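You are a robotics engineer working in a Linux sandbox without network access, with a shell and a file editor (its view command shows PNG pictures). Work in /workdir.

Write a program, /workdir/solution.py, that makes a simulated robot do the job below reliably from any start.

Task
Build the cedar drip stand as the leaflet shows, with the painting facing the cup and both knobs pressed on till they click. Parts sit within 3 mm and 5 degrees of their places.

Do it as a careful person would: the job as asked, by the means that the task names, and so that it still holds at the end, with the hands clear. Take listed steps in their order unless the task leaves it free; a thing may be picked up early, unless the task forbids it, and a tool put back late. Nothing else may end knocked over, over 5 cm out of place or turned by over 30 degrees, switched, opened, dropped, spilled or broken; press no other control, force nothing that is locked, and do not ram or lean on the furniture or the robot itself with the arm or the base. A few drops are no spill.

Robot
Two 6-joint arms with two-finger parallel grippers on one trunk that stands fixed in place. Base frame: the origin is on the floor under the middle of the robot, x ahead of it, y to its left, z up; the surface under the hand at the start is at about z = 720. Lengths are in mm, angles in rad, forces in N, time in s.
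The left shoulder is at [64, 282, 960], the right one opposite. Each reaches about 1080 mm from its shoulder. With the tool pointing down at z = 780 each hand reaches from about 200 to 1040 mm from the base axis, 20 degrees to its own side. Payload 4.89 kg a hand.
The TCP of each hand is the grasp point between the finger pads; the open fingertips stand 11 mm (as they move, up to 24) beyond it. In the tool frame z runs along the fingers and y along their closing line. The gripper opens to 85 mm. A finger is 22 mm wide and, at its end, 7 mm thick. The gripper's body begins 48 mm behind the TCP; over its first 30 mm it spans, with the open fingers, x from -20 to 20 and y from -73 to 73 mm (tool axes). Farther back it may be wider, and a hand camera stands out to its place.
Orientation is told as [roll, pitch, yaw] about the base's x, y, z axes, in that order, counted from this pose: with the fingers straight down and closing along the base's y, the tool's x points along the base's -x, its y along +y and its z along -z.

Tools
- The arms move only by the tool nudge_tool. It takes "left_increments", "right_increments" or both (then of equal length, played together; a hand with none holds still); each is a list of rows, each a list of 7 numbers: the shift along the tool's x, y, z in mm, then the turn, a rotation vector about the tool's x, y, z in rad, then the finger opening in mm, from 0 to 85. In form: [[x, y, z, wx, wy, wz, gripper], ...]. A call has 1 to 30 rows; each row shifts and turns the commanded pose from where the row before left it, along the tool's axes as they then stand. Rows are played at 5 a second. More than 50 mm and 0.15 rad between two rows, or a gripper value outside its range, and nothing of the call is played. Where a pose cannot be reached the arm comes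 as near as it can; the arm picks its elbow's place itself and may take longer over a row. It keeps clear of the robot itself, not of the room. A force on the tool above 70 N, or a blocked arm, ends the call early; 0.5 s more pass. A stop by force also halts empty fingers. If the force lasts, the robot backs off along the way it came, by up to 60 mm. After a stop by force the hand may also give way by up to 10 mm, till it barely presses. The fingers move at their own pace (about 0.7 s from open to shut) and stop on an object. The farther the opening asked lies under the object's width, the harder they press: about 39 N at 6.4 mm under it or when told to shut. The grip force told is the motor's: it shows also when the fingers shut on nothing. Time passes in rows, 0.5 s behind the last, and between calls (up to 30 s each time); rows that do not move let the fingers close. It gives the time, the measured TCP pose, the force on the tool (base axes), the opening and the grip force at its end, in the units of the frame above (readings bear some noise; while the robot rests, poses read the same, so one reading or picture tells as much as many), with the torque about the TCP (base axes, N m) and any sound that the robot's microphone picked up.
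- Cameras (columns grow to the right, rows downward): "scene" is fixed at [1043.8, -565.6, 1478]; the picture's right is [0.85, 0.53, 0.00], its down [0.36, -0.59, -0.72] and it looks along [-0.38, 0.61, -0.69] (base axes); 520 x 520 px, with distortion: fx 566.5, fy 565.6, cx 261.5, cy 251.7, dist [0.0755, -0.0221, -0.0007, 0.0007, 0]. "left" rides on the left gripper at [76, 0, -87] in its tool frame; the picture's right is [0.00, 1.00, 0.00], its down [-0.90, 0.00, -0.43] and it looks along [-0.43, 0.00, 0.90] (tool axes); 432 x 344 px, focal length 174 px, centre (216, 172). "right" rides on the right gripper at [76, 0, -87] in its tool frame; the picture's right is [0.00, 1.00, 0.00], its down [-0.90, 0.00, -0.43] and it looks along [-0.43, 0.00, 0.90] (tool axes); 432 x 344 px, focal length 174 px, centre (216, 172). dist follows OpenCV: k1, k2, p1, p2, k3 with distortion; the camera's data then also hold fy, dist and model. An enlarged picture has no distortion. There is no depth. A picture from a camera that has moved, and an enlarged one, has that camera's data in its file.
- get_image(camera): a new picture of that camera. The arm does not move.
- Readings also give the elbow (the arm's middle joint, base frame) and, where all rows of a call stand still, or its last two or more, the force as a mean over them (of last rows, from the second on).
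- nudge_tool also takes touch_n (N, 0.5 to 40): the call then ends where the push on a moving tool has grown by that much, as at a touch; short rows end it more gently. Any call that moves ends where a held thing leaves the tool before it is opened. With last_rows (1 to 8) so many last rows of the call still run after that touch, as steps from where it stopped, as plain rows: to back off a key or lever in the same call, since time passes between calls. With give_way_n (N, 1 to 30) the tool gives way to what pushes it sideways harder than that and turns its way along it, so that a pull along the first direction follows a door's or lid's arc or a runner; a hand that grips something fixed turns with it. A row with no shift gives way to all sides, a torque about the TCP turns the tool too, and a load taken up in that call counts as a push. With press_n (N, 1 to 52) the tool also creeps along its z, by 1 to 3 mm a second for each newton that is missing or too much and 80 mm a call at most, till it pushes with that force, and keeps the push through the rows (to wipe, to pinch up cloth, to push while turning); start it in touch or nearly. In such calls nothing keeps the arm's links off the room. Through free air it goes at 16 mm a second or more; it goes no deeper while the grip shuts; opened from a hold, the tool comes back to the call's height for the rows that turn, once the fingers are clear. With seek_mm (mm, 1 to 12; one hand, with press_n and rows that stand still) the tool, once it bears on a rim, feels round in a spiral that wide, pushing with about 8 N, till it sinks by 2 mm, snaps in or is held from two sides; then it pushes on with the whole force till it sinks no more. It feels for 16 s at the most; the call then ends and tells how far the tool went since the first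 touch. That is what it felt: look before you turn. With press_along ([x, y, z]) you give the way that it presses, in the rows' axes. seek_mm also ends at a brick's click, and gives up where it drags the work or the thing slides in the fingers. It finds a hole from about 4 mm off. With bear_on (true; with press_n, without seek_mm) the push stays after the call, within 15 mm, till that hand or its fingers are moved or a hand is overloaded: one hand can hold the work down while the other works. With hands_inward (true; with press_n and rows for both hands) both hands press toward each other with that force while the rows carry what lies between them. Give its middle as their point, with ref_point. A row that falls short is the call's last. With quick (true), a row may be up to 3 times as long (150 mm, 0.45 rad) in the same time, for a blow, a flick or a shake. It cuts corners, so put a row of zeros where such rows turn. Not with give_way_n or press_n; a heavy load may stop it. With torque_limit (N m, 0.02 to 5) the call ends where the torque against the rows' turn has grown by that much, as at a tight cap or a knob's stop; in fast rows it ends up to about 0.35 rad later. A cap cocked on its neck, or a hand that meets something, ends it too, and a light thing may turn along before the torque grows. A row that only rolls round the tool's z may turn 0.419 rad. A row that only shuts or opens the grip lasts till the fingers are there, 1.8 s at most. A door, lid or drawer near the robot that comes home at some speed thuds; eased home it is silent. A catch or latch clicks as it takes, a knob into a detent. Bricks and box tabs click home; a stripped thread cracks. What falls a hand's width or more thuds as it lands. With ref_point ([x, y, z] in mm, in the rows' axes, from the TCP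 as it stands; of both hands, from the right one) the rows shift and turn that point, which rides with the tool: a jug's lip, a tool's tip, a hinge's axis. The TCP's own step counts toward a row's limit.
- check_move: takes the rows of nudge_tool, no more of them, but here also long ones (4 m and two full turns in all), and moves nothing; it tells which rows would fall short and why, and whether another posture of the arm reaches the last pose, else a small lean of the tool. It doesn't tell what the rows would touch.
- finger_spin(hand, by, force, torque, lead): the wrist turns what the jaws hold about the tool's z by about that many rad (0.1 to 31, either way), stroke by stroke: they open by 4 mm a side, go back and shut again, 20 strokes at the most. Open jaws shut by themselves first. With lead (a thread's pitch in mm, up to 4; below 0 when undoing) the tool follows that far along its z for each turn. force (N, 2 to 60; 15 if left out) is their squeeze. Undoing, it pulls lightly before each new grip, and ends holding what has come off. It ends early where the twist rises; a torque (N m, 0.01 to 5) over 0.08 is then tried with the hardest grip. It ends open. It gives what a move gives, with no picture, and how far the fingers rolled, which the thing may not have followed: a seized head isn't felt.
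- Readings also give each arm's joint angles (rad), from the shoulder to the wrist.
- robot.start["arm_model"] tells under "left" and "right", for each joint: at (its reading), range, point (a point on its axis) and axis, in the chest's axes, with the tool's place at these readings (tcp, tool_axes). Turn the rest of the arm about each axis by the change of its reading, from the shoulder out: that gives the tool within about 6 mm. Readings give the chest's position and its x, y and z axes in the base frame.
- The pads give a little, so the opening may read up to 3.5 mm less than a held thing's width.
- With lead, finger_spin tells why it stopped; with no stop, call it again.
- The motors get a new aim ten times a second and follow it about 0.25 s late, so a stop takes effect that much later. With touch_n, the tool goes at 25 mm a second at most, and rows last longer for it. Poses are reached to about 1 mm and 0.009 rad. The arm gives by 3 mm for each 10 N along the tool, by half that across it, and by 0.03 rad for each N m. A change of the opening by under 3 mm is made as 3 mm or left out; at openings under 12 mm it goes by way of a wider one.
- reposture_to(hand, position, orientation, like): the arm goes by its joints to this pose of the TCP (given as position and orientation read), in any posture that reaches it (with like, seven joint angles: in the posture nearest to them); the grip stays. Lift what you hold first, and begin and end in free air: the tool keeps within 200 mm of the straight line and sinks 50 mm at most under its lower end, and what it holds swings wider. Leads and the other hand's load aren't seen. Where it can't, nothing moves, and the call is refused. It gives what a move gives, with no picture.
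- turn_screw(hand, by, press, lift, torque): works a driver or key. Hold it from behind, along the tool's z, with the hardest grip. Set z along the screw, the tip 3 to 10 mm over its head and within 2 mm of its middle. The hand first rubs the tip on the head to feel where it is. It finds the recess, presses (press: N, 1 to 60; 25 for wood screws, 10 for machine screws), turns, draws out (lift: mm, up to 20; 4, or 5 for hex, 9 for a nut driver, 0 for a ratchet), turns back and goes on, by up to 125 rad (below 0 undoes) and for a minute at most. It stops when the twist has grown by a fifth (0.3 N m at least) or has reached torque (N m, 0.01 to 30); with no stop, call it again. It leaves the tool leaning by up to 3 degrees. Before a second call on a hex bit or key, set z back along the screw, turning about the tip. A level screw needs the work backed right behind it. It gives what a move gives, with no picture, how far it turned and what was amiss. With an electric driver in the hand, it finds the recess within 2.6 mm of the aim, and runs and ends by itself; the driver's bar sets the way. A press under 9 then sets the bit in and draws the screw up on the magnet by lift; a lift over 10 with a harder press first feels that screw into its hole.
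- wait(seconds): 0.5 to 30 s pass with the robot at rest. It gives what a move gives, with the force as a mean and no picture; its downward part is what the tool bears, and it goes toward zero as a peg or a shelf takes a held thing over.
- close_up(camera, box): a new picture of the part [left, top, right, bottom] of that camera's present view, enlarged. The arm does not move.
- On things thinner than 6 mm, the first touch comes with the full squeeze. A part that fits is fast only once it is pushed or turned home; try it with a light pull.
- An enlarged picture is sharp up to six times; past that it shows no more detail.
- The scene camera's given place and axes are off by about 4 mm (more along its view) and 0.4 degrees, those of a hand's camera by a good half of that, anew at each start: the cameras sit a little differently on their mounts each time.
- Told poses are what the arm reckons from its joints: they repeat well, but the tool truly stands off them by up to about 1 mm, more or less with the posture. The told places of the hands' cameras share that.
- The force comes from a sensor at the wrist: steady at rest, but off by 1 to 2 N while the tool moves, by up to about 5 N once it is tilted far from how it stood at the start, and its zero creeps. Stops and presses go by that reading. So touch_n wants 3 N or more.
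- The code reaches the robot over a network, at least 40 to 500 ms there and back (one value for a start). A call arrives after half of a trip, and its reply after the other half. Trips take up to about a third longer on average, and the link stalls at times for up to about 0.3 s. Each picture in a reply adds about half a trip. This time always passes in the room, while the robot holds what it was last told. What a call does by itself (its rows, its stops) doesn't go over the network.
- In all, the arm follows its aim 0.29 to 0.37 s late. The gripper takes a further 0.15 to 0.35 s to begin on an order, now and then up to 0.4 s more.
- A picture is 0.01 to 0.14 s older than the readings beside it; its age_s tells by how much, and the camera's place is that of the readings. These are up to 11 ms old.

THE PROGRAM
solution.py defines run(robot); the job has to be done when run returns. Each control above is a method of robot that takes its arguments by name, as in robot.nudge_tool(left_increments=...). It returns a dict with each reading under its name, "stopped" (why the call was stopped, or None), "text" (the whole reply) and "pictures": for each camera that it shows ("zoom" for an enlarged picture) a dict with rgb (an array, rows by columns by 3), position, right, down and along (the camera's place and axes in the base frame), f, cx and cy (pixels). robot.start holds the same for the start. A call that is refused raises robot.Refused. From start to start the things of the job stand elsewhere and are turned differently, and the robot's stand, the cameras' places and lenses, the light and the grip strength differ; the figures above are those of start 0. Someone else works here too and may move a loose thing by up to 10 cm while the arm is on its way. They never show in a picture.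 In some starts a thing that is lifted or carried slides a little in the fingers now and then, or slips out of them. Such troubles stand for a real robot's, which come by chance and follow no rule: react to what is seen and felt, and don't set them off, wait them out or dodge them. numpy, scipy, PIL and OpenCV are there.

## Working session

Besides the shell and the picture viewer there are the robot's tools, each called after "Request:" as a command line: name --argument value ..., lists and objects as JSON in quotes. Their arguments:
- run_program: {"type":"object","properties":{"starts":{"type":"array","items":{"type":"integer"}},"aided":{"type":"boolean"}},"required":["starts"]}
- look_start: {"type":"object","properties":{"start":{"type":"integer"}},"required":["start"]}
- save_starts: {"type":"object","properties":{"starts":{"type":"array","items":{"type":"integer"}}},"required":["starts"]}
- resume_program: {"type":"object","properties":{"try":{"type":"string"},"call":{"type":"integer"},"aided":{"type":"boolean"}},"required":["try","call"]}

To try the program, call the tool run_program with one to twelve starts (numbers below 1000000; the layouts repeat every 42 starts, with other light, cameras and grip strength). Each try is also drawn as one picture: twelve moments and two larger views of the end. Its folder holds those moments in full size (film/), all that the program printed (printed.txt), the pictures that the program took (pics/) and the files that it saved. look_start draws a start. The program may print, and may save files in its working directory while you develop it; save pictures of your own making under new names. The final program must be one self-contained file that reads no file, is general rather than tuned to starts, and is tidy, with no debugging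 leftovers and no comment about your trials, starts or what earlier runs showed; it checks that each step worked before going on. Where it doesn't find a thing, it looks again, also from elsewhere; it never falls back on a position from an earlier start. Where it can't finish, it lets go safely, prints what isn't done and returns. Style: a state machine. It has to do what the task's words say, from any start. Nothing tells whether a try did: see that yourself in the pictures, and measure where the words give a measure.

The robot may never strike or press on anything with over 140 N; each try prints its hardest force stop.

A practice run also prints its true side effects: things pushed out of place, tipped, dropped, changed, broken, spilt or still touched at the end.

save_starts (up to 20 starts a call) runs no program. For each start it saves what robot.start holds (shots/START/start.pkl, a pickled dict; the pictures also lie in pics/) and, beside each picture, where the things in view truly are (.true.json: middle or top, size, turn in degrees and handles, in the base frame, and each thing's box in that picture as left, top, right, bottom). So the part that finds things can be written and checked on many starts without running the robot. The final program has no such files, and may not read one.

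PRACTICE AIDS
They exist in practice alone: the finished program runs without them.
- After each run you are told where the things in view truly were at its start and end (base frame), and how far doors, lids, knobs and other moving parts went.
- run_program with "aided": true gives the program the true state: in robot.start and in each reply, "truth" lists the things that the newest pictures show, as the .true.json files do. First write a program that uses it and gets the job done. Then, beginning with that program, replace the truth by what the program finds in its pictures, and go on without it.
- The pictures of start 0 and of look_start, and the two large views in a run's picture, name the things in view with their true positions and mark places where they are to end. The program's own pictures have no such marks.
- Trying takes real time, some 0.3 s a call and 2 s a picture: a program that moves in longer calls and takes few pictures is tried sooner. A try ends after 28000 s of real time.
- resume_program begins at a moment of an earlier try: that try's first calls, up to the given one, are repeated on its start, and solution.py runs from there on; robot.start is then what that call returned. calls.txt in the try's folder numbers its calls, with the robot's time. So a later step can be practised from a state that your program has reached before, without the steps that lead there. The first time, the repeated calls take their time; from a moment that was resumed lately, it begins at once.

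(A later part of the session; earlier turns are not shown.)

Request:
run_program --starts '[118,120,84,85,86,87,88,89,90,91]'

```text
start 118: the program ran to its end; ended at 1415 s after 503 calls; force stops 0; side effects: none; picture: runs/039_start118/film.png
truly, at the start (base frame, mm): cedar stand base middle [842.0, 54.0, 732.0], turned 87.0 degrees; grooved post middle [864.0, -257.0, 756.0], turned 91.0 degrees; grooved post middle [863.0, -194.0, 756.0], turned 91.0 degrees; painted panel middle [790.0, -107.0, 788.0], turned -179.0 degrees; little blue cup middle [718.0, 389.0, 757.0], turned 5.0 degrees; cedar top board middle [911.0, 316.0, 747.0], turned 91.0 degrees; new coffee sock middle [752.0, 273.0, 786.0], turned -179.0 degrees; dark knob middle [905.0, -104.0, 744.0], turned 91.0 degrees; dark knob middle [956.0, 12.0, 732.0], turned 71.0 degrees; drip stand leaflet middle [595.0, 64.0, 853.0], turned 91.0 degrees; sock board middle [841.0, 314.0, 769.0], turned 91.0 degrees; white collecting cup middle [535.0, -395.0, 745.0], turned 90.0 degrees
truly, at the end (base frame, mm): cedar stand base middle [795.0, 68.0, 732.0], turned 180.0 degrees; grooved post middle [734.0, 48.0, 824.0], turned -1.0 degrees; grooved post middle [858.0, 47.0, 824.0], turned 180.0 degrees; painted panel middle [796.0, 47.0, 800.0], turned 180.0 degrees; little blue cup middle [797.0, 92.0, 769.0], turned 44.0 degrees; cedar top board middle [796.0, 68.0, 907.0], turned 180.0 degrees; new coffee sock middle [797.0, 117.0, 881.0], turned 180.0 degrees; dark knob middle [733.0, 48.0, 930.0], turned 159.0 degrees; dark knob middle [858.0, 47.0, 930.0], turned -52.0 degrees
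truly, parts that move: corn mill crank turns from 0 (shut) to 360 (open) degrees: -0 at the start, -0 to -0 on the way, -0 at the end
setback with the cup: it is no longer where it was
setback with the first knob: the right arm was stopped on its way: stopped in row 21 (right hand): the held thing left the tool; the commanded pose is now the measured one
the drip stand is built

start 120: the program ran to its end; ended at 1735 s after 544 calls; force stops 0; side effects: none; picture: runs/039_start120/film.png
truly, at the start (base frame, mm): cedar stand base middle [726.0, -119.0, 732.0], turned -2.0 degrees; grooved post middle [763.0, -440.0, 756.0], turned 91.0 degrees; grooved post middle [762.0, -377.0, 756.0], turned 91.0 degrees; painted panel middle [691.0, -289.0, 788.0], turned -179.0 degrees; little blue cup middle [559.0, 156.0, 749.0], turned 152.0 degrees; cedar top board middle [814.0, 132.0, 747.0], turned 91.0 degrees; new coffee sock middle [655.0, 91.0, 786.0], turned -179.0 degrees; dark knob middle [779.0, -278.0, 740.0], turned 137.0 degrees; dark knob middle [879.0, -138.0, 732.0], turned -25.0 degrees; post board middle [752.0, -359.0, 735.0], turned 91.0 degrees; drip stand leaflet middle [497.0, -117.0, 853.0], turned 91.0 degrees; sock board middle [745.0, 131.0, 769.0], turned 91.0 degrees; white collecting cup middle [435.0, -595.0, 745.0], turned 90.0 degrees
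truly, at the end (base frame, mm): cedar stand base middle [720.0, -113.0, 732.0], turned -140.0 degrees; grooved post middle [781.0, -89.0, 824.0], turned -140.0 degrees; grooved post middle [685.0, -168.0, 824.0], turned 40.0 degrees; painted panel middle [733.0, -128.0, 800.0], turned -140.0 degrees; little blue cup middle [704.0, -95.0, 769.0], turned -78.0 degrees; cedar top board middle [721.0, -113.0, 907.0], turned -140.0 degrees; new coffee sock middle [689.0, -75.0, 882.0], turned -140.0 degrees; dark knob middle [686.0, -168.0, 930.0], turned 152.0 degrees; dark knob middle [781.0, -89.0, 930.0], turned 82.0 degrees
truly, parts that move: corn mill crank turns from 0 (shut) to 360 (open) degrees: -0 at the start, -0 to -0 on the way, -0 at the end
setback with the first knob: something is in the way where it is to be set down
the drip stand is built

start 84: the program ran to its end; ended at 985 s after 370 calls; force stops 0; side effects: none; picture: runs/039_start84/film.png
truly, at the start (base frame, mm): cedar stand base middle [661.0, 38.0, 732.0], turned 7.0 degrees; grooved post middle [695.0, -292.0, 756.0], turned 90.0 degrees; grooved post middle [695.0, -229.0, 756.0], turned 90.0 degrees; painted panel middle [625.0, -140.0, 788.0], turned 180.0 degrees; little blue cup middle [500.0, 476.0, 749.0], turned 136.0 degrees; cedar top board middle [755.0, 280.0, 747.0], turned 90.0 degrees; new coffee sock middle [595.0, 241.0, 786.0], turned 180.0 degrees; dark knob middle [755.0, -152.0, 740.0], turned -129.0 degrees; dark knob middle [826.0, -40.0, 732.0], turned 36.0 degrees; post board middle [685.0, -210.0, 735.0], turned 90.0 degrees; sock board middle [685.0, 280.0, 769.0], turned 90.0 degrees; drip stand leaflet middle [434.0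, 35.0, 853.0], turned 90.0 degrees; white collecting cup middle [385.0, -445.0, 745.0], turned 90.0 degrees
truly, at the end (base frame, mm): cedar stand base middle [655.0, 36.0, 732.0], turned -136.0 degrees; grooved post middle [624.0, -22.0, 825.0], turned 44.0 degrees; grooved post middle [714.0, 65.0, 825.0], turned -136.0 degrees; painted panel middle [668.0, 21.0, 800.0], turned -136.0 degrees; little blue cup middle [639.0, 54.0, 769.0], turned -90.0 degrees; cedar top board middle [655.0, 36.0, 907.0], turned -136.0 degrees; new coffee sock middle [619.0, 70.0, 882.0], turned -136.0 degrees; dark knob middle [624.0, -22.0, 930.0], turned -57.0 degrees; dark knob middle [714.0, 65.0, 930.0], turned -172.0 degrees
truly, parts that move: corn mill crank turns from 0 (shut) to 360 (open) degrees: -0 at the start, -0 to -0 on the way, -0 at the end
the drip stand is built

start 85: the program ran to its end; ended at 986 s after 384 calls; force stops 0; side effects: none; picture: runs/039_start85/film.png
truly, at the start (base frame, mm): cedar stand base middle [719.0, 74.0, 732.0], turned 105.0 degrees; grooved post middle [714.0, -245.0, 756.0], turned 91.0 degrees; grooved post middle [713.0, -182.0, 756.0], turned 91.0 degrees; painted panel middle [641.0, -94.0, 788.0], turned -179.0 degrees; little blue cup middle [580.0, 465.0, 753.0], turned -83.0 degrees; cedar top board middle [765.0, 327.0, 747.0], turned 91.0 degrees; new coffee sock middle [605.0, 286.0, 786.0], turned -179.0 degrees; dark knob middle [738.0, -107.0, 740.0], turned -163.0 degrees; dark knob middle [852.0, 52.0, 732.0], turned -17.0 degrees; sock board middle [695.0, 326.0, 769.0], turned 91.0 degrees; post board middle [702.0, -164.0, 735.0], turned 91.0 degrees; drip stand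 leaflet middle [447.0, 78.0, 853.0], turned 91.0 degrees; white collecting cup middle [385.0, -395.0, 745.0], turned 90.0 degrees
truly, at the end (base frame, mm): cedar stand base middle [668.0, 82.0, 732.0], turned -134.0 degrees; grooved post middle [639.0, 24.0, 824.0], turned 46.0 degrees; grooved post middle [725.0, 113.0, 824.0], turned -134.0 degrees; painted panel middle [682.0, 68.0, 800.0], turned -134.0 degrees; little blue cup middle [650.0, 99.0, 769.0], turned 53.0 degrees; cedar top board middle [668.0, 83.0, 907.0], turned -134.0 degrees; new coffee sock middle [632.0, 117.0, 882.0], turned -134.0 degrees; dark knob middle [725.0, 113.0, 930.0], turned -54.0 degrees; dark knob middle [639.0, 24.0, 930.0], turned -88.0 degrees
truly, parts that move: corn mill crank turns from 0 (shut) to 360 (open) degrees: -0 at the start, -0 to -0 on the way, -0 at the end; mailer right inner wall turns from 90 (shut) to 0 (open) degrees: 0 at the start, 0 to 0 on the way, 0 at the end; mailer right outer wall turns from 90 (shut) to 0 (open) degrees: 0 at the start, 0 to 0 on the way, 0 at the end
the drip stand is built

start 86: the program ran to its end; ended at 1249 s after 430 calls; force stops 0; side effects: none; picture: runs/039_start86/film.png
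truly, at the start (base frame, mm): cedar stand base middle [842.0, -116.0, 732.0], turned 161.0 degrees; grooved post middle [787.0, -445.0, 756.0], turned 89.0 degrees; grooved post middle [788.0, -382.0, 756.0], turned 89.0 degrees; painted panel middle [718.0, -292.0, 788.0], turned 179.0 degrees; little blue cup middle [707.0, 300.0, 749.0], turned 175.0 degrees; cedar top board middle [853.0, 126.0, 747.0], turned 89.0 degrees; new coffee sock middle [692.0, 89.0, 786.0], turned 179.0 degrees; dark knob middle [833.0, -293.0, 744.0], turned 89.0 degrees; dark knob middle [1008.0, -265.0, 732.0], turned 37.0 degrees; post board middle [777.0, -363.0, 735.0], turned 89.0 degrees; drip stand leaflet middle [529.0, -115.0, 853.0], turned 89.0 degrees; sock board middle [783.0, 127.0, 769.0], turned 89.0 degrees; white collecting cup middle [485.0, -595.0, 745.0], turned 90.0 degrees
truly, at the end (base frame, mm): cedar stand base middle [750.0, -118.0, 732.0], turned -142.0 degrees; grooved post middle [811.0, -95.0, 825.0], turned -142.0 degrees; grooved post middle [714.0, -172.0, 824.0], turned 38.0 degrees; painted panel middle [763.0, -134.0, 800.0], turned -142.0 degrees; little blue cup middle [735.0, -99.0, 769.0], turned -131.0 degrees; cedar top board middle [750.0, -118.0, 907.0], turned -141.0 degrees; new coffee sock middle [721.0, -81.0, 882.0], turned -141.0 degrees; dark knob middle [714.0, -172.0, 930.0], turned 38.0 degrees; dark knob middle [811.0, -95.0, 930.0], turned -117.0 degrees
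truly, parts that move: corn mill crank turns from 0 (shut) to 360 (open) degrees: -0 at the start, -0 to -0 on the way, -0 at the end
setback with the panel: the right arm was stopped on its way: stopped in row 9 (right hand): the held thing left the tool; the commanded pose is now the measured one
the drip stand is built

start 87: the program ran to its end; ended at 1292 s after 444 calls; force stops 0; side effects: none; picture: runs/039_start87/film.png
truly, at the start (base frame, mm): cedar stand base middle [847.0, 25.0, 732.0], turned 71.0 degrees; grooved post middle [787.0, -306.0, 756.0], turned 90.0 degrees; grooved post middle [788.0, -243.0, 756.0], turned 90.0 degrees; painted panel middle [718.0, -153.0, 788.0], turned 180.0 degrees; little blue cup middle [549.0, 435.0, 749.0], turned -11.0 degrees; cedar top board middle [851.0, 266.0, 747.0], turned 90.0 degrees; new coffee sock middle [690.0, 228.0, 786.0], turned 180.0 degrees; dark knob middle [815.0, -133.0, 740.0], turned -53.0 degrees; dark knob middle [1018.0, -196.0, 732.0], turned -31.0 degrees; drip stand leaflet middle [528.0, 23.0, 853.0], turned 90.0 degrees; sock board middle [781.0, 266.0, 769.0], turned 90.0 degrees; post board middle [778.0, -224.0, 735.0], turned 90.0 degrees
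truly, at the end (base frame, mm): cedar stand base middle [744.0, 23.0, 732.0], turned -156.0 degrees; grooved post middle [808.0, 30.0, 825.0], turned -157.0 degrees; grooved post middle [695.0, -20.0, 825.0], turned 24.0 degrees; painted panel middle [751.0, 6.0, 800.0], turned -156.0 degrees; little blue cup middle [733.0, 45.0, 769.0], turned 106.0 degrees; cedar top board middle [744.0, 23.0, 907.0], turned -156.0 degrees; new coffee sock middle [724.0, 68.0, 882.0], turned -157.0 degrees; dark knob middle [808.0, 30.0, 930.0], turned -135.0 degrees; dark knob middle [695.0, -20.0, 930.0], turned 59.0 degrees
the drip stand is built

start 88: the program ran to its end; ended at 1252 s after 461 calls; force stops 1, the hardest at 80 N; side effects: none; picture: runs/039_start88/film.png
truly, at the start (base frame, mm): cedar stand base middle [752.0, -72.0, 732.0], turned 101.0 degrees; grooved post middle [764.0, -397.0, 756.0], turned 91.0 degrees; grooved post middle [763.0, -334.0, 756.0], turned 91.0 degrees; painted panel middle [690.0, -247.0, 788.0], turned -179.0 degrees; little blue cup middle [582.0, 391.0, 749.0], turned -146.0 degrees; cedar top board middle [810.0, 176.0, 747.0], turned 91.0 degrees; new coffee sock middle [651.0, 133.0, 786.0], turned -179.0 degrees; dark knob middle [805.0, -244.0, 744.0], turned 91.0 degrees; dark knob middle [927.0, -14.0, 732.0], turned -92.0 degrees; sock board middle [740.0, 174.0, 769.0], turned 91.0 degrees; drip stand leaflet middle [495.0, -77.0, 853.0], turned 91.0 degrees; post board middle [752.0, -316.0, 735.0], turned 91.0 degrees; white collecting cup middle [435.0, -545.0, 745.0], turned 90.0 degrees
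truly, at the end (base frame, mm): cedar stand base middle [644.0, -126.0, 732.0], turned -175.0 degrees; grooved post middle [707.0, -141.0, 825.0], turned -175.0 degrees; grooved post middle [583.0, -151.0, 824.0], turned 4.0 degrees; painted panel middle [645.0, -146.0, 800.0], turned -175.0 degrees; little blue cup middle [641.0, -101.0, 769.0], turned -50.0 degrees; cedar top board middle [644.0, -126.0, 907.0], turned -175.0 degrees; new coffee sock middle [639.0, -77.0, 882.0], turned -175.0 degrees; dark knob middle [583.0, -151.0, 930.0], turned 21.0 degrees; dark knob middle [707.0, -141.0, 930.0], turned -86.0 degrees
truly, parts that move: corn mill crank turns from 0 (shut) to 360 (open) degrees: -0 at the start, -0 to -0 on the way, -0 at the end; mailer tuck flap turns from 90 (shut) to 0 (open) degrees: -0 at the start, -0 to -0 on the way, -0 at the end
setback with the first knob: the fingers do not shut on it as they should
setback with the first knob: the left arm was stopped on its way: stopped in row 10 (left hand): the force on the tool passed its limit at 80 N (the readings are from after the stop); the commanded pose is now the measured one
setback with the first knob: the stand is not found
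the drip stand is built

start 89: the program ran to its end; ended at 946 s after 380 calls; force stops 0; side effects: none; picture: runs/039_start89/film.png
truly, at the start (base frame, mm): cedar stand base middle [739.0, -64.0, 732.0], turned -69.0 degrees; grooved post middle [695.0, -392.0, 756.0], turned 90.0 degrees; grooved post middle [695.0, -329.0, 756.0], turned 90.0 degrees; painted panel middle [625.0, -240.0, 788.0], turned 180.0 degrees; little blue cup middle [421.0, 271.0, 749.0], turned -102.0 degrees; cedar top board middle [755.0, 180.0, 747.0], turned 90.0 degrees; new coffee sock middle [595.0, 141.0, 786.0], turned 180.0 degrees; dark knob middle [729.0, -229.0, 740.0], turned -6.0 degrees; dark knob middle [825.0, -233.0, 740.0], turned -5.0 degrees; sock board middle [685.0, 180.0, 769.0], turned 90.0 degrees; post board middle [685.0, -310.0, 735.0], turned 90.0 degrees; drip stand leaflet middle [434.0, -65.0, 853.0], turned 90.0 degrees
truly, at the end (base frame, mm): cedar stand base middle [684.0, -65.0, 732.0], turned -142.0 degrees; grooved post middle [745.0, -43.0, 824.0], turned -142.0 degrees; grooved post middle [648.0, -119.0, 824.0], turned 38.0 degrees; painted panel middle [697.0, -82.0, 800.0], turned -142.0 degrees; little blue cup middle [671.0, -45.0, 769.0], turned 25.0 degrees; cedar top board middle [684.0, -65.0, 907.0], turned -142.0 degrees; new coffee sock middle [655.0, -26.0, 882.0], turned -142.0 degrees; dark knob middle [745.0, -43.0, 930.0], turned -44.0 degrees; dark knob middle [648.0, -119.0, 930.0], turned 121.0 degrees
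truly, parts that move: corn mill crank turns from 0 (shut) to 360 (open) degrees: -0 at the start, -0 to -0 on the way, -0 at the end
the drip stand is built

start 90: the program ran to its end; ended at 1064 s after 416 calls; force stops 0; side effects: none; picture: runs/039_start90/film.png
truly, at the start (base frame, mm): cedar stand base middle [856.0, 29.0, 732.0], turned 90.0 degrees; grooved post middle [794.0, -301.0, 756.0], turned 88.0 degrees; grooved post middle [796.0, -238.0, 756.0], turned 88.0 degrees; painted panel middle [728.0, -147.0, 788.0], turned 178.0 degrees; little blue cup middle [726.0, 504.0, 749.0], turned -127.0 degrees; cedar top board middle [870.0, 269.0, 747.0], turned 88.0 degrees; new coffee sock middle [709.0, 234.0, 786.0], turned 178.0 degrees; dark knob middle [845.0, -161.0, 740.0], turned 8.0 degrees; dark knob middle [680.0, -77.0, 732.0], turned 77.0 degrees; white collecting cup middle [485.0, -445.0, 745.0], turned 90.0 degrees; sock board middle [800.0, 271.0, 769.0], turned 88.0 degrees; drip stand leaflet middle [542.0, 33.0, 853.0], turned 88.0 degrees
truly, at the end (base frame, mm): cedar stand base middle [762.0, 28.0, 732.0], turned -140.0 degrees; grooved post middle [823.0, 53.0, 824.0], turned -140.0 degrees; grooved post middle [727.0, -26.0, 824.0], turned 40.0 degrees; painted panel middle [776.0, 14.0, 800.0], turned -140.0 degrees; little blue cup middle [747.0, 47.0, 769.0], turned 153.0 degrees; cedar top board middle [762.0, 29.0, 907.0], turned -140.0 degrees; new coffee sock middle [730.0, 67.0, 882.0], turned -140.0 degrees; dark knob middle [823.0, 53.0, 930.0], turned -161.0 degrees; dark knob middle [727.0, -26.0, 930.0], turned 49.0 degrees
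the drip stand is built

start 91: the program ran to its end; ended at 1082 s after 399 calls; force stops 0; side effects: none; picture: runs/039_start91/film.png
truly, at the start (base frame, mm): cedar stand base middle [855.0, -55.0, 732.0], turned 163.0 degrees; grooved post middle [845.0, -392.0, 756.0], turned 90.0 degrees; grooved post middle [845.0, -329.0, 756.0], turned 90.0 degrees; painted panel middle [775.0, -240.0, 788.0], turned 180.0 degrees; little blue cup middle [783.0, 317.0, 754.0], turned -172.0 degrees; cedar top board middle [905.0, 180.0, 747.0], turned 90.0 degrees; new coffee sock middle [745.0, 141.0, 786.0], turned 180.0 degrees; dark knob middle [890.0, -240.0, 744.0], turned 90.0 degrees; dark knob middle [1037.0, -278.0, 732.0], turned -22.0 degrees; drip stand leaflet middle [584.0, -65.0, 853.0], turned 90.0 degrees; sock board middle [835.0, 180.0, 769.0], turned 90.0 degrees; white collecting cup middle [535.0, -545.0, 745.0], turned 90.0 degrees; post board middle [835.0, -310.0, 735.0], turned 90.0 degrees
truly, at the end (base frame, mm): cedar stand base middle [791.0, -64.0, 732.0], turned -172.0 degrees; grooved post middle [732.0, -93.0, 824.0], turned 8.0 degrees; grooved post middle [855.0, -75.0, 824.0], turned -171.0 degrees; painted panel middle [793.0, -85.0, 800.0], turned -172.0 degrees; little blue cup middle [788.0, -41.0, 769.0], turned -163.0 degrees; cedar top board middle [791.0, -64.0, 907.0], turned -172.0 degrees; new coffee sock middle [784.0, -15.0, 882.0], turned -172.0 degrees; dark knob middle [732.0, -93.0, 930.0], turned 69.0 degrees; dark knob middle [855.0, -75.0, 930.0], turned -163.0 degrees
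truly, parts that move: corn mill crank turns from 0 (shut) to 360 (open) degrees: -0 at the start, -0 to -0 on the way, -0 at the end
the drip stand is built
```

```bash
cd /workdir; ls; ls runs 2>/dev/null | tail -5; cat dev/st.sh; cat dev/lg.sh; wc src/*.py
```

```text
__pycache__
bak
build.sh
dev
mk.sh
mkd.sh
mont.py
pics
runs
shots
solution.py
src
start0
tab.py
039_start87
039_start88
039_start89
039_start90
039_start91
#!/bin/bash
grep "^==\|SETBACK\|HARNESS\|TRUE painted\|    at\|plan\|ABAND" /workdir/runs/$1/log.txt | grep -v "^== next_step\|^== locate\|^== recover" | cut -c1-${2:-190}
#!/bin/bash
# lg.sh RUN FROM TO : brief log
sed -n "/$2/,/$3/p" /workdir/runs/$1/log.txt | sed 's/ stopped in row \([0-9]*\).*/ STOP\1/; s/  */ /g' | cut -c1-${W:-130}
   202    866   6725 src/10_geometry.py
   250   1542  11809 src/20_shapes.py
   360   2396  19602 src/30_vision.py
   289   1717  13757 src/40_arm.py
   236   1761  12549 src/50_parts.py
   488   3228  26322 src/60_bench.py
   104    837   5872 src/65_lever.py
   287   1932  16486 src/70_lookout.py
   605   3108  28512 src/80_builder.py
  2821  17387 141634 total
```

```bash
cd /workdir/dev; ./st.sh 039_start88 170 | head -120; ls ../runs/039_start88 | head -30
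```

```text
== start [] call 0 cpu 1
    at [752.5 -71.3 739.7] yaw 101.2 z [ 0. -0.  1.]
== choose_way [base] call 39 cpu 92
    plan left cost 0.00 final True mating False grasp [  0. -24.  20.] z [ 0.  0. -1.] x [-1.  0.  0.] goal [693.1 -73.  740. ] yaw -177.1 z [0. 0. 1.]
== grasp [base] call 39 cpu 92
== lift [base] call 46 cpu 93
== carry [base] call 48 cpu 93
== set_down [base] call 50 cpu 94
== release [base] call 53 cpu 94
== check [base] call 55 cpu 94
    at [ 847.6 -332.1  755.2] yaw 91.2 z [-1.   -0.02  0.  ]
== choose_way [first post] call 64 cpu 107
    plan right cost 4.00 final True mating True grasp [ -3. -12. 189.] z [ 0.2   0.74 -0.64] x [0.17 0.62 0.77] goal [632.6 -94.9 740. ] yaw 2.7 z [0. 0. 1.]
== grasp [first post] call 64 cpu 107
== lift [first post] call 70 cpu 107
== carry [first post] call 72 cpu 108
== align [first post] call 74 cpu 108
== insert [first post] call 85 cpu 117
== release [first post] call 87 cpu 117
== check [first post] call 89 cpu 117
    at [ 848.4 -395.9  755. ] yaw 91.2 z [-1.   -0.02  0.  ]
== choose_way [second post] call 98 cpu 127
    plan right cost 0.49 final True mating True grasp [ -0. -10. 116.] z [ 0.    0.72 -0.69] x [0.   0.69 0.72] goal [756.6 -89.4 740. ] yaw -177.1 z [0. 0. 1.]
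== grasp [second post] call 98 cpu 128
== lift [second post] call 103 cpu 128
== carry [second post] call 105 cpu 129
== align [second post] call 107 cpu 129
== insert [second post] call 122 cpu 148
== release [second post] call 129 cpu 149
== check [second post] call 131 cpu 149
    at [ 690.1 -247.5  727.1] yaw -178.6 z [-0.  0.  1.]
== choose_way [panel] call 140 cpu 155
    plan right cost 0.00 final True mating True grasp [  0.   0. 120.] z [ 0.  0. -1.] x [ 1. -0.  0.] goal [694.2 -92.2 740. ] yaw -177.4 z [0. 0. 1.]
== grasp [panel] call 140 cpu 155
== lift [panel] call 145 cpu 156
== carry [panel] call 147 cpu 156
== align [panel] call 148 cpu 156
== insert [panel] call 161 cpu 163
== release [panel] call 170 cpu 163
== check [panel] call 172 cpu 163
    at [581.8 390.9 720.1] yaw 0.0 z [0. 0. 1.]
== choose_way [cup] call 183 cpu 171
    plan left cost 0.00 final True mating True grasp [ 2.  0. 58.] z [-0.26  0.   -0.97] x [-0.97  0.    0.26] goal [692.3 -48.8 740. ] yaw 93.0 z [0. 0. 1.]
== grasp [cup] call 183 cpu 172
== lift [cup] call 188 cpu 172
== carry [cup] call 190 cpu 172
== align [cup] call 192 cpu 172
== insert [cup] call 199 cpu 177
== release [cup] call 204 cpu 177
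== check [cup] call 206 cpu 177
    at [809.4 175.7 740.1] yaw 91.3 z [0. 0. 1.]
== choose_way [top board] call 214 cpu 180
    plan left cost 0.12 final True mating True grasp [ 0. 39. 17.] z [ 0.  0. -1.] x [-1.  0.  0.] goal [693.3 -72.5 900. ] yaw -177.4 z [0. 0. 1.]
== grasp [top board] call 214 cpu 180
== lift [top board] call 219 cpu 180
== carry [top board] call 221 cpu 180
== align [top board] call 223 cpu 181
== insert [top board] call 234 cpu 186
== release [top board] call 242 cpu 186
== check [top board] call 244 cpu 186
    at [912.  -17.6 729.4] yaw 103.1 z [0.97 0.23 0.11]
== choose_way [first knob] call 251 cpu 193
    plan left cost 7.20 final True mating True grasp [ 5. 21. 24.] z [-0.25 -0.93 -0.26] x [ 0.07  0.25 -0.97] goal [756.3 -89.1 914. ] yaw 48.0 z [0. 0. 1.]
== grasp [first knob] call 251 cpu 217
!! SETBACK the fingers do not shut on it as they should
    at [908.8 -22.6 729.6] yaw 104.5 z [0.96 0.25 0.12]
== choose_way [first knob] call 284 cpu 228
    plan left cost 7.13 final True mating True grasp [ 5. 21. 24.] z [-0.25 -0.93 -0.26] x [ 0.07  0.25 -0.97] goal [756.3 -89.1 914. ] yaw 48.0 z [0. 0. 1.]
== grasp [first knob] call 284 cpu 255
== lift [first knob] call 291 cpu 255
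== carry [first knob] call 293 cpu 256
== align [first knob] call 294 cpu 256
== carry [first knob] call 297 cpu 258
!! SETBACK the left arm was stopped on its way: stopped in row 10 (left hand): the force on the tool passed its limit at 80 N (the readings are from after the stop); the 
!! SETBACK the stand is not found
== carry [first knob] call 311 cpu 277
== set_down [first knob] call 312 cpu 277
== release [first knob] call 315 cpu 278
    at [ 644.1 -303.2  738.7] yaw 89.9 z [ 1.   -0.    0.07]
== choose_way [first knob] call 339 cpu 289
    plan right cost 1.15 final True mating True grasp [ 0. 14. 30.] z [-0.   -0.77 -0.64] x [ 0.    0.64 -0.77] goal [ 708.2 -143.3  914. ] yaw 34.6 z [0. 0. 1.]
== grasp [first knob] call 339 cpu 289
== lift [first knob] call 344 cpu 289
== carry [first knob] call 346 cpu 290
== align [first knob] call 348 cpu 290
== carry [first knob] call 351 cpu 292
== align [first knob] call 353 cpu 292
== insert [first knob] call 359 cpu 295
== release [first knob] call 366 cpu 295
== press [first knob] call 368 cpu 295
== check [first knob] call 376 cpu 296
    at [ 804.7 -246.6  728.2] yaw -0.0 z [-0.  0.  1.]
== choose_way [second knob] call 383 cpu 301
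    plan right cost 0.67 final True mating True grasp [ 0.  0. 32.] z [ 0.  0. -1.] x [ 0.71 -0.71  0.  ] goal [ 583.6 -151.2  914. ] yaw -70.1 z [0. 0. 1.]
== grasp [second knob] call 383 cpu 303
== lift [second knob] call 388 cpu 303
== carry [second knob] call 390 cpu 303
== align [second knob] call 391 cpu 303
== insert [second knob] call 398 cpu 306
== release [second knob] call 400 cpu 306
== press [second knob] call 402 cpu 306
== check [second knob] call 410 cpu 307
    at [654.2 106.1 818.3] yaw -178.4 z [-0.   -0.01  1.  ]
== choose_way [sock] call 418 cpu 312
    plan left cost 0.17 final True mating True grasp [  0. -70.  21.] z [ 0.  0. -1.] x [0. 1. 0.] goal [ 642.  -104.4  914. ] yaw -175.0 z [0. 0. 1.]
== grasp [sock] call 418 cpu 312
== lift [sock] call 424 cpu 313
== carry [sock] call 426 cpu 313
== align [sock] call 427 cpu 313
== insert [sock] call 440 cpu 320
== release [sock] call 443 cpu 320
== check [sock] call 445 cpu 320
== inspect [] call 450 cpu 323
== finish [] call 458 cpu 326
calls.txt
film
film.png
fit001.pkl
fit002.pkl
fit003.pkl
fit004.pkl
fit005.pkl
fit006.pkl
fit007.pkl
fit008.pkl
fit009.pkl
fit010.pkl
fit011.pkl
fit012.pkl
fit013.pkl
fit014.pkl
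fit015.pkl
fit016.pkl
fit017.pkl
fit018.pkl
fit019.pkl
fit020.pkl
fit021.pkl
fit022.pkl
fit023.pkl
fit024.pkl
fit025.pkl
fit026.pkl
fit027.pkl
```

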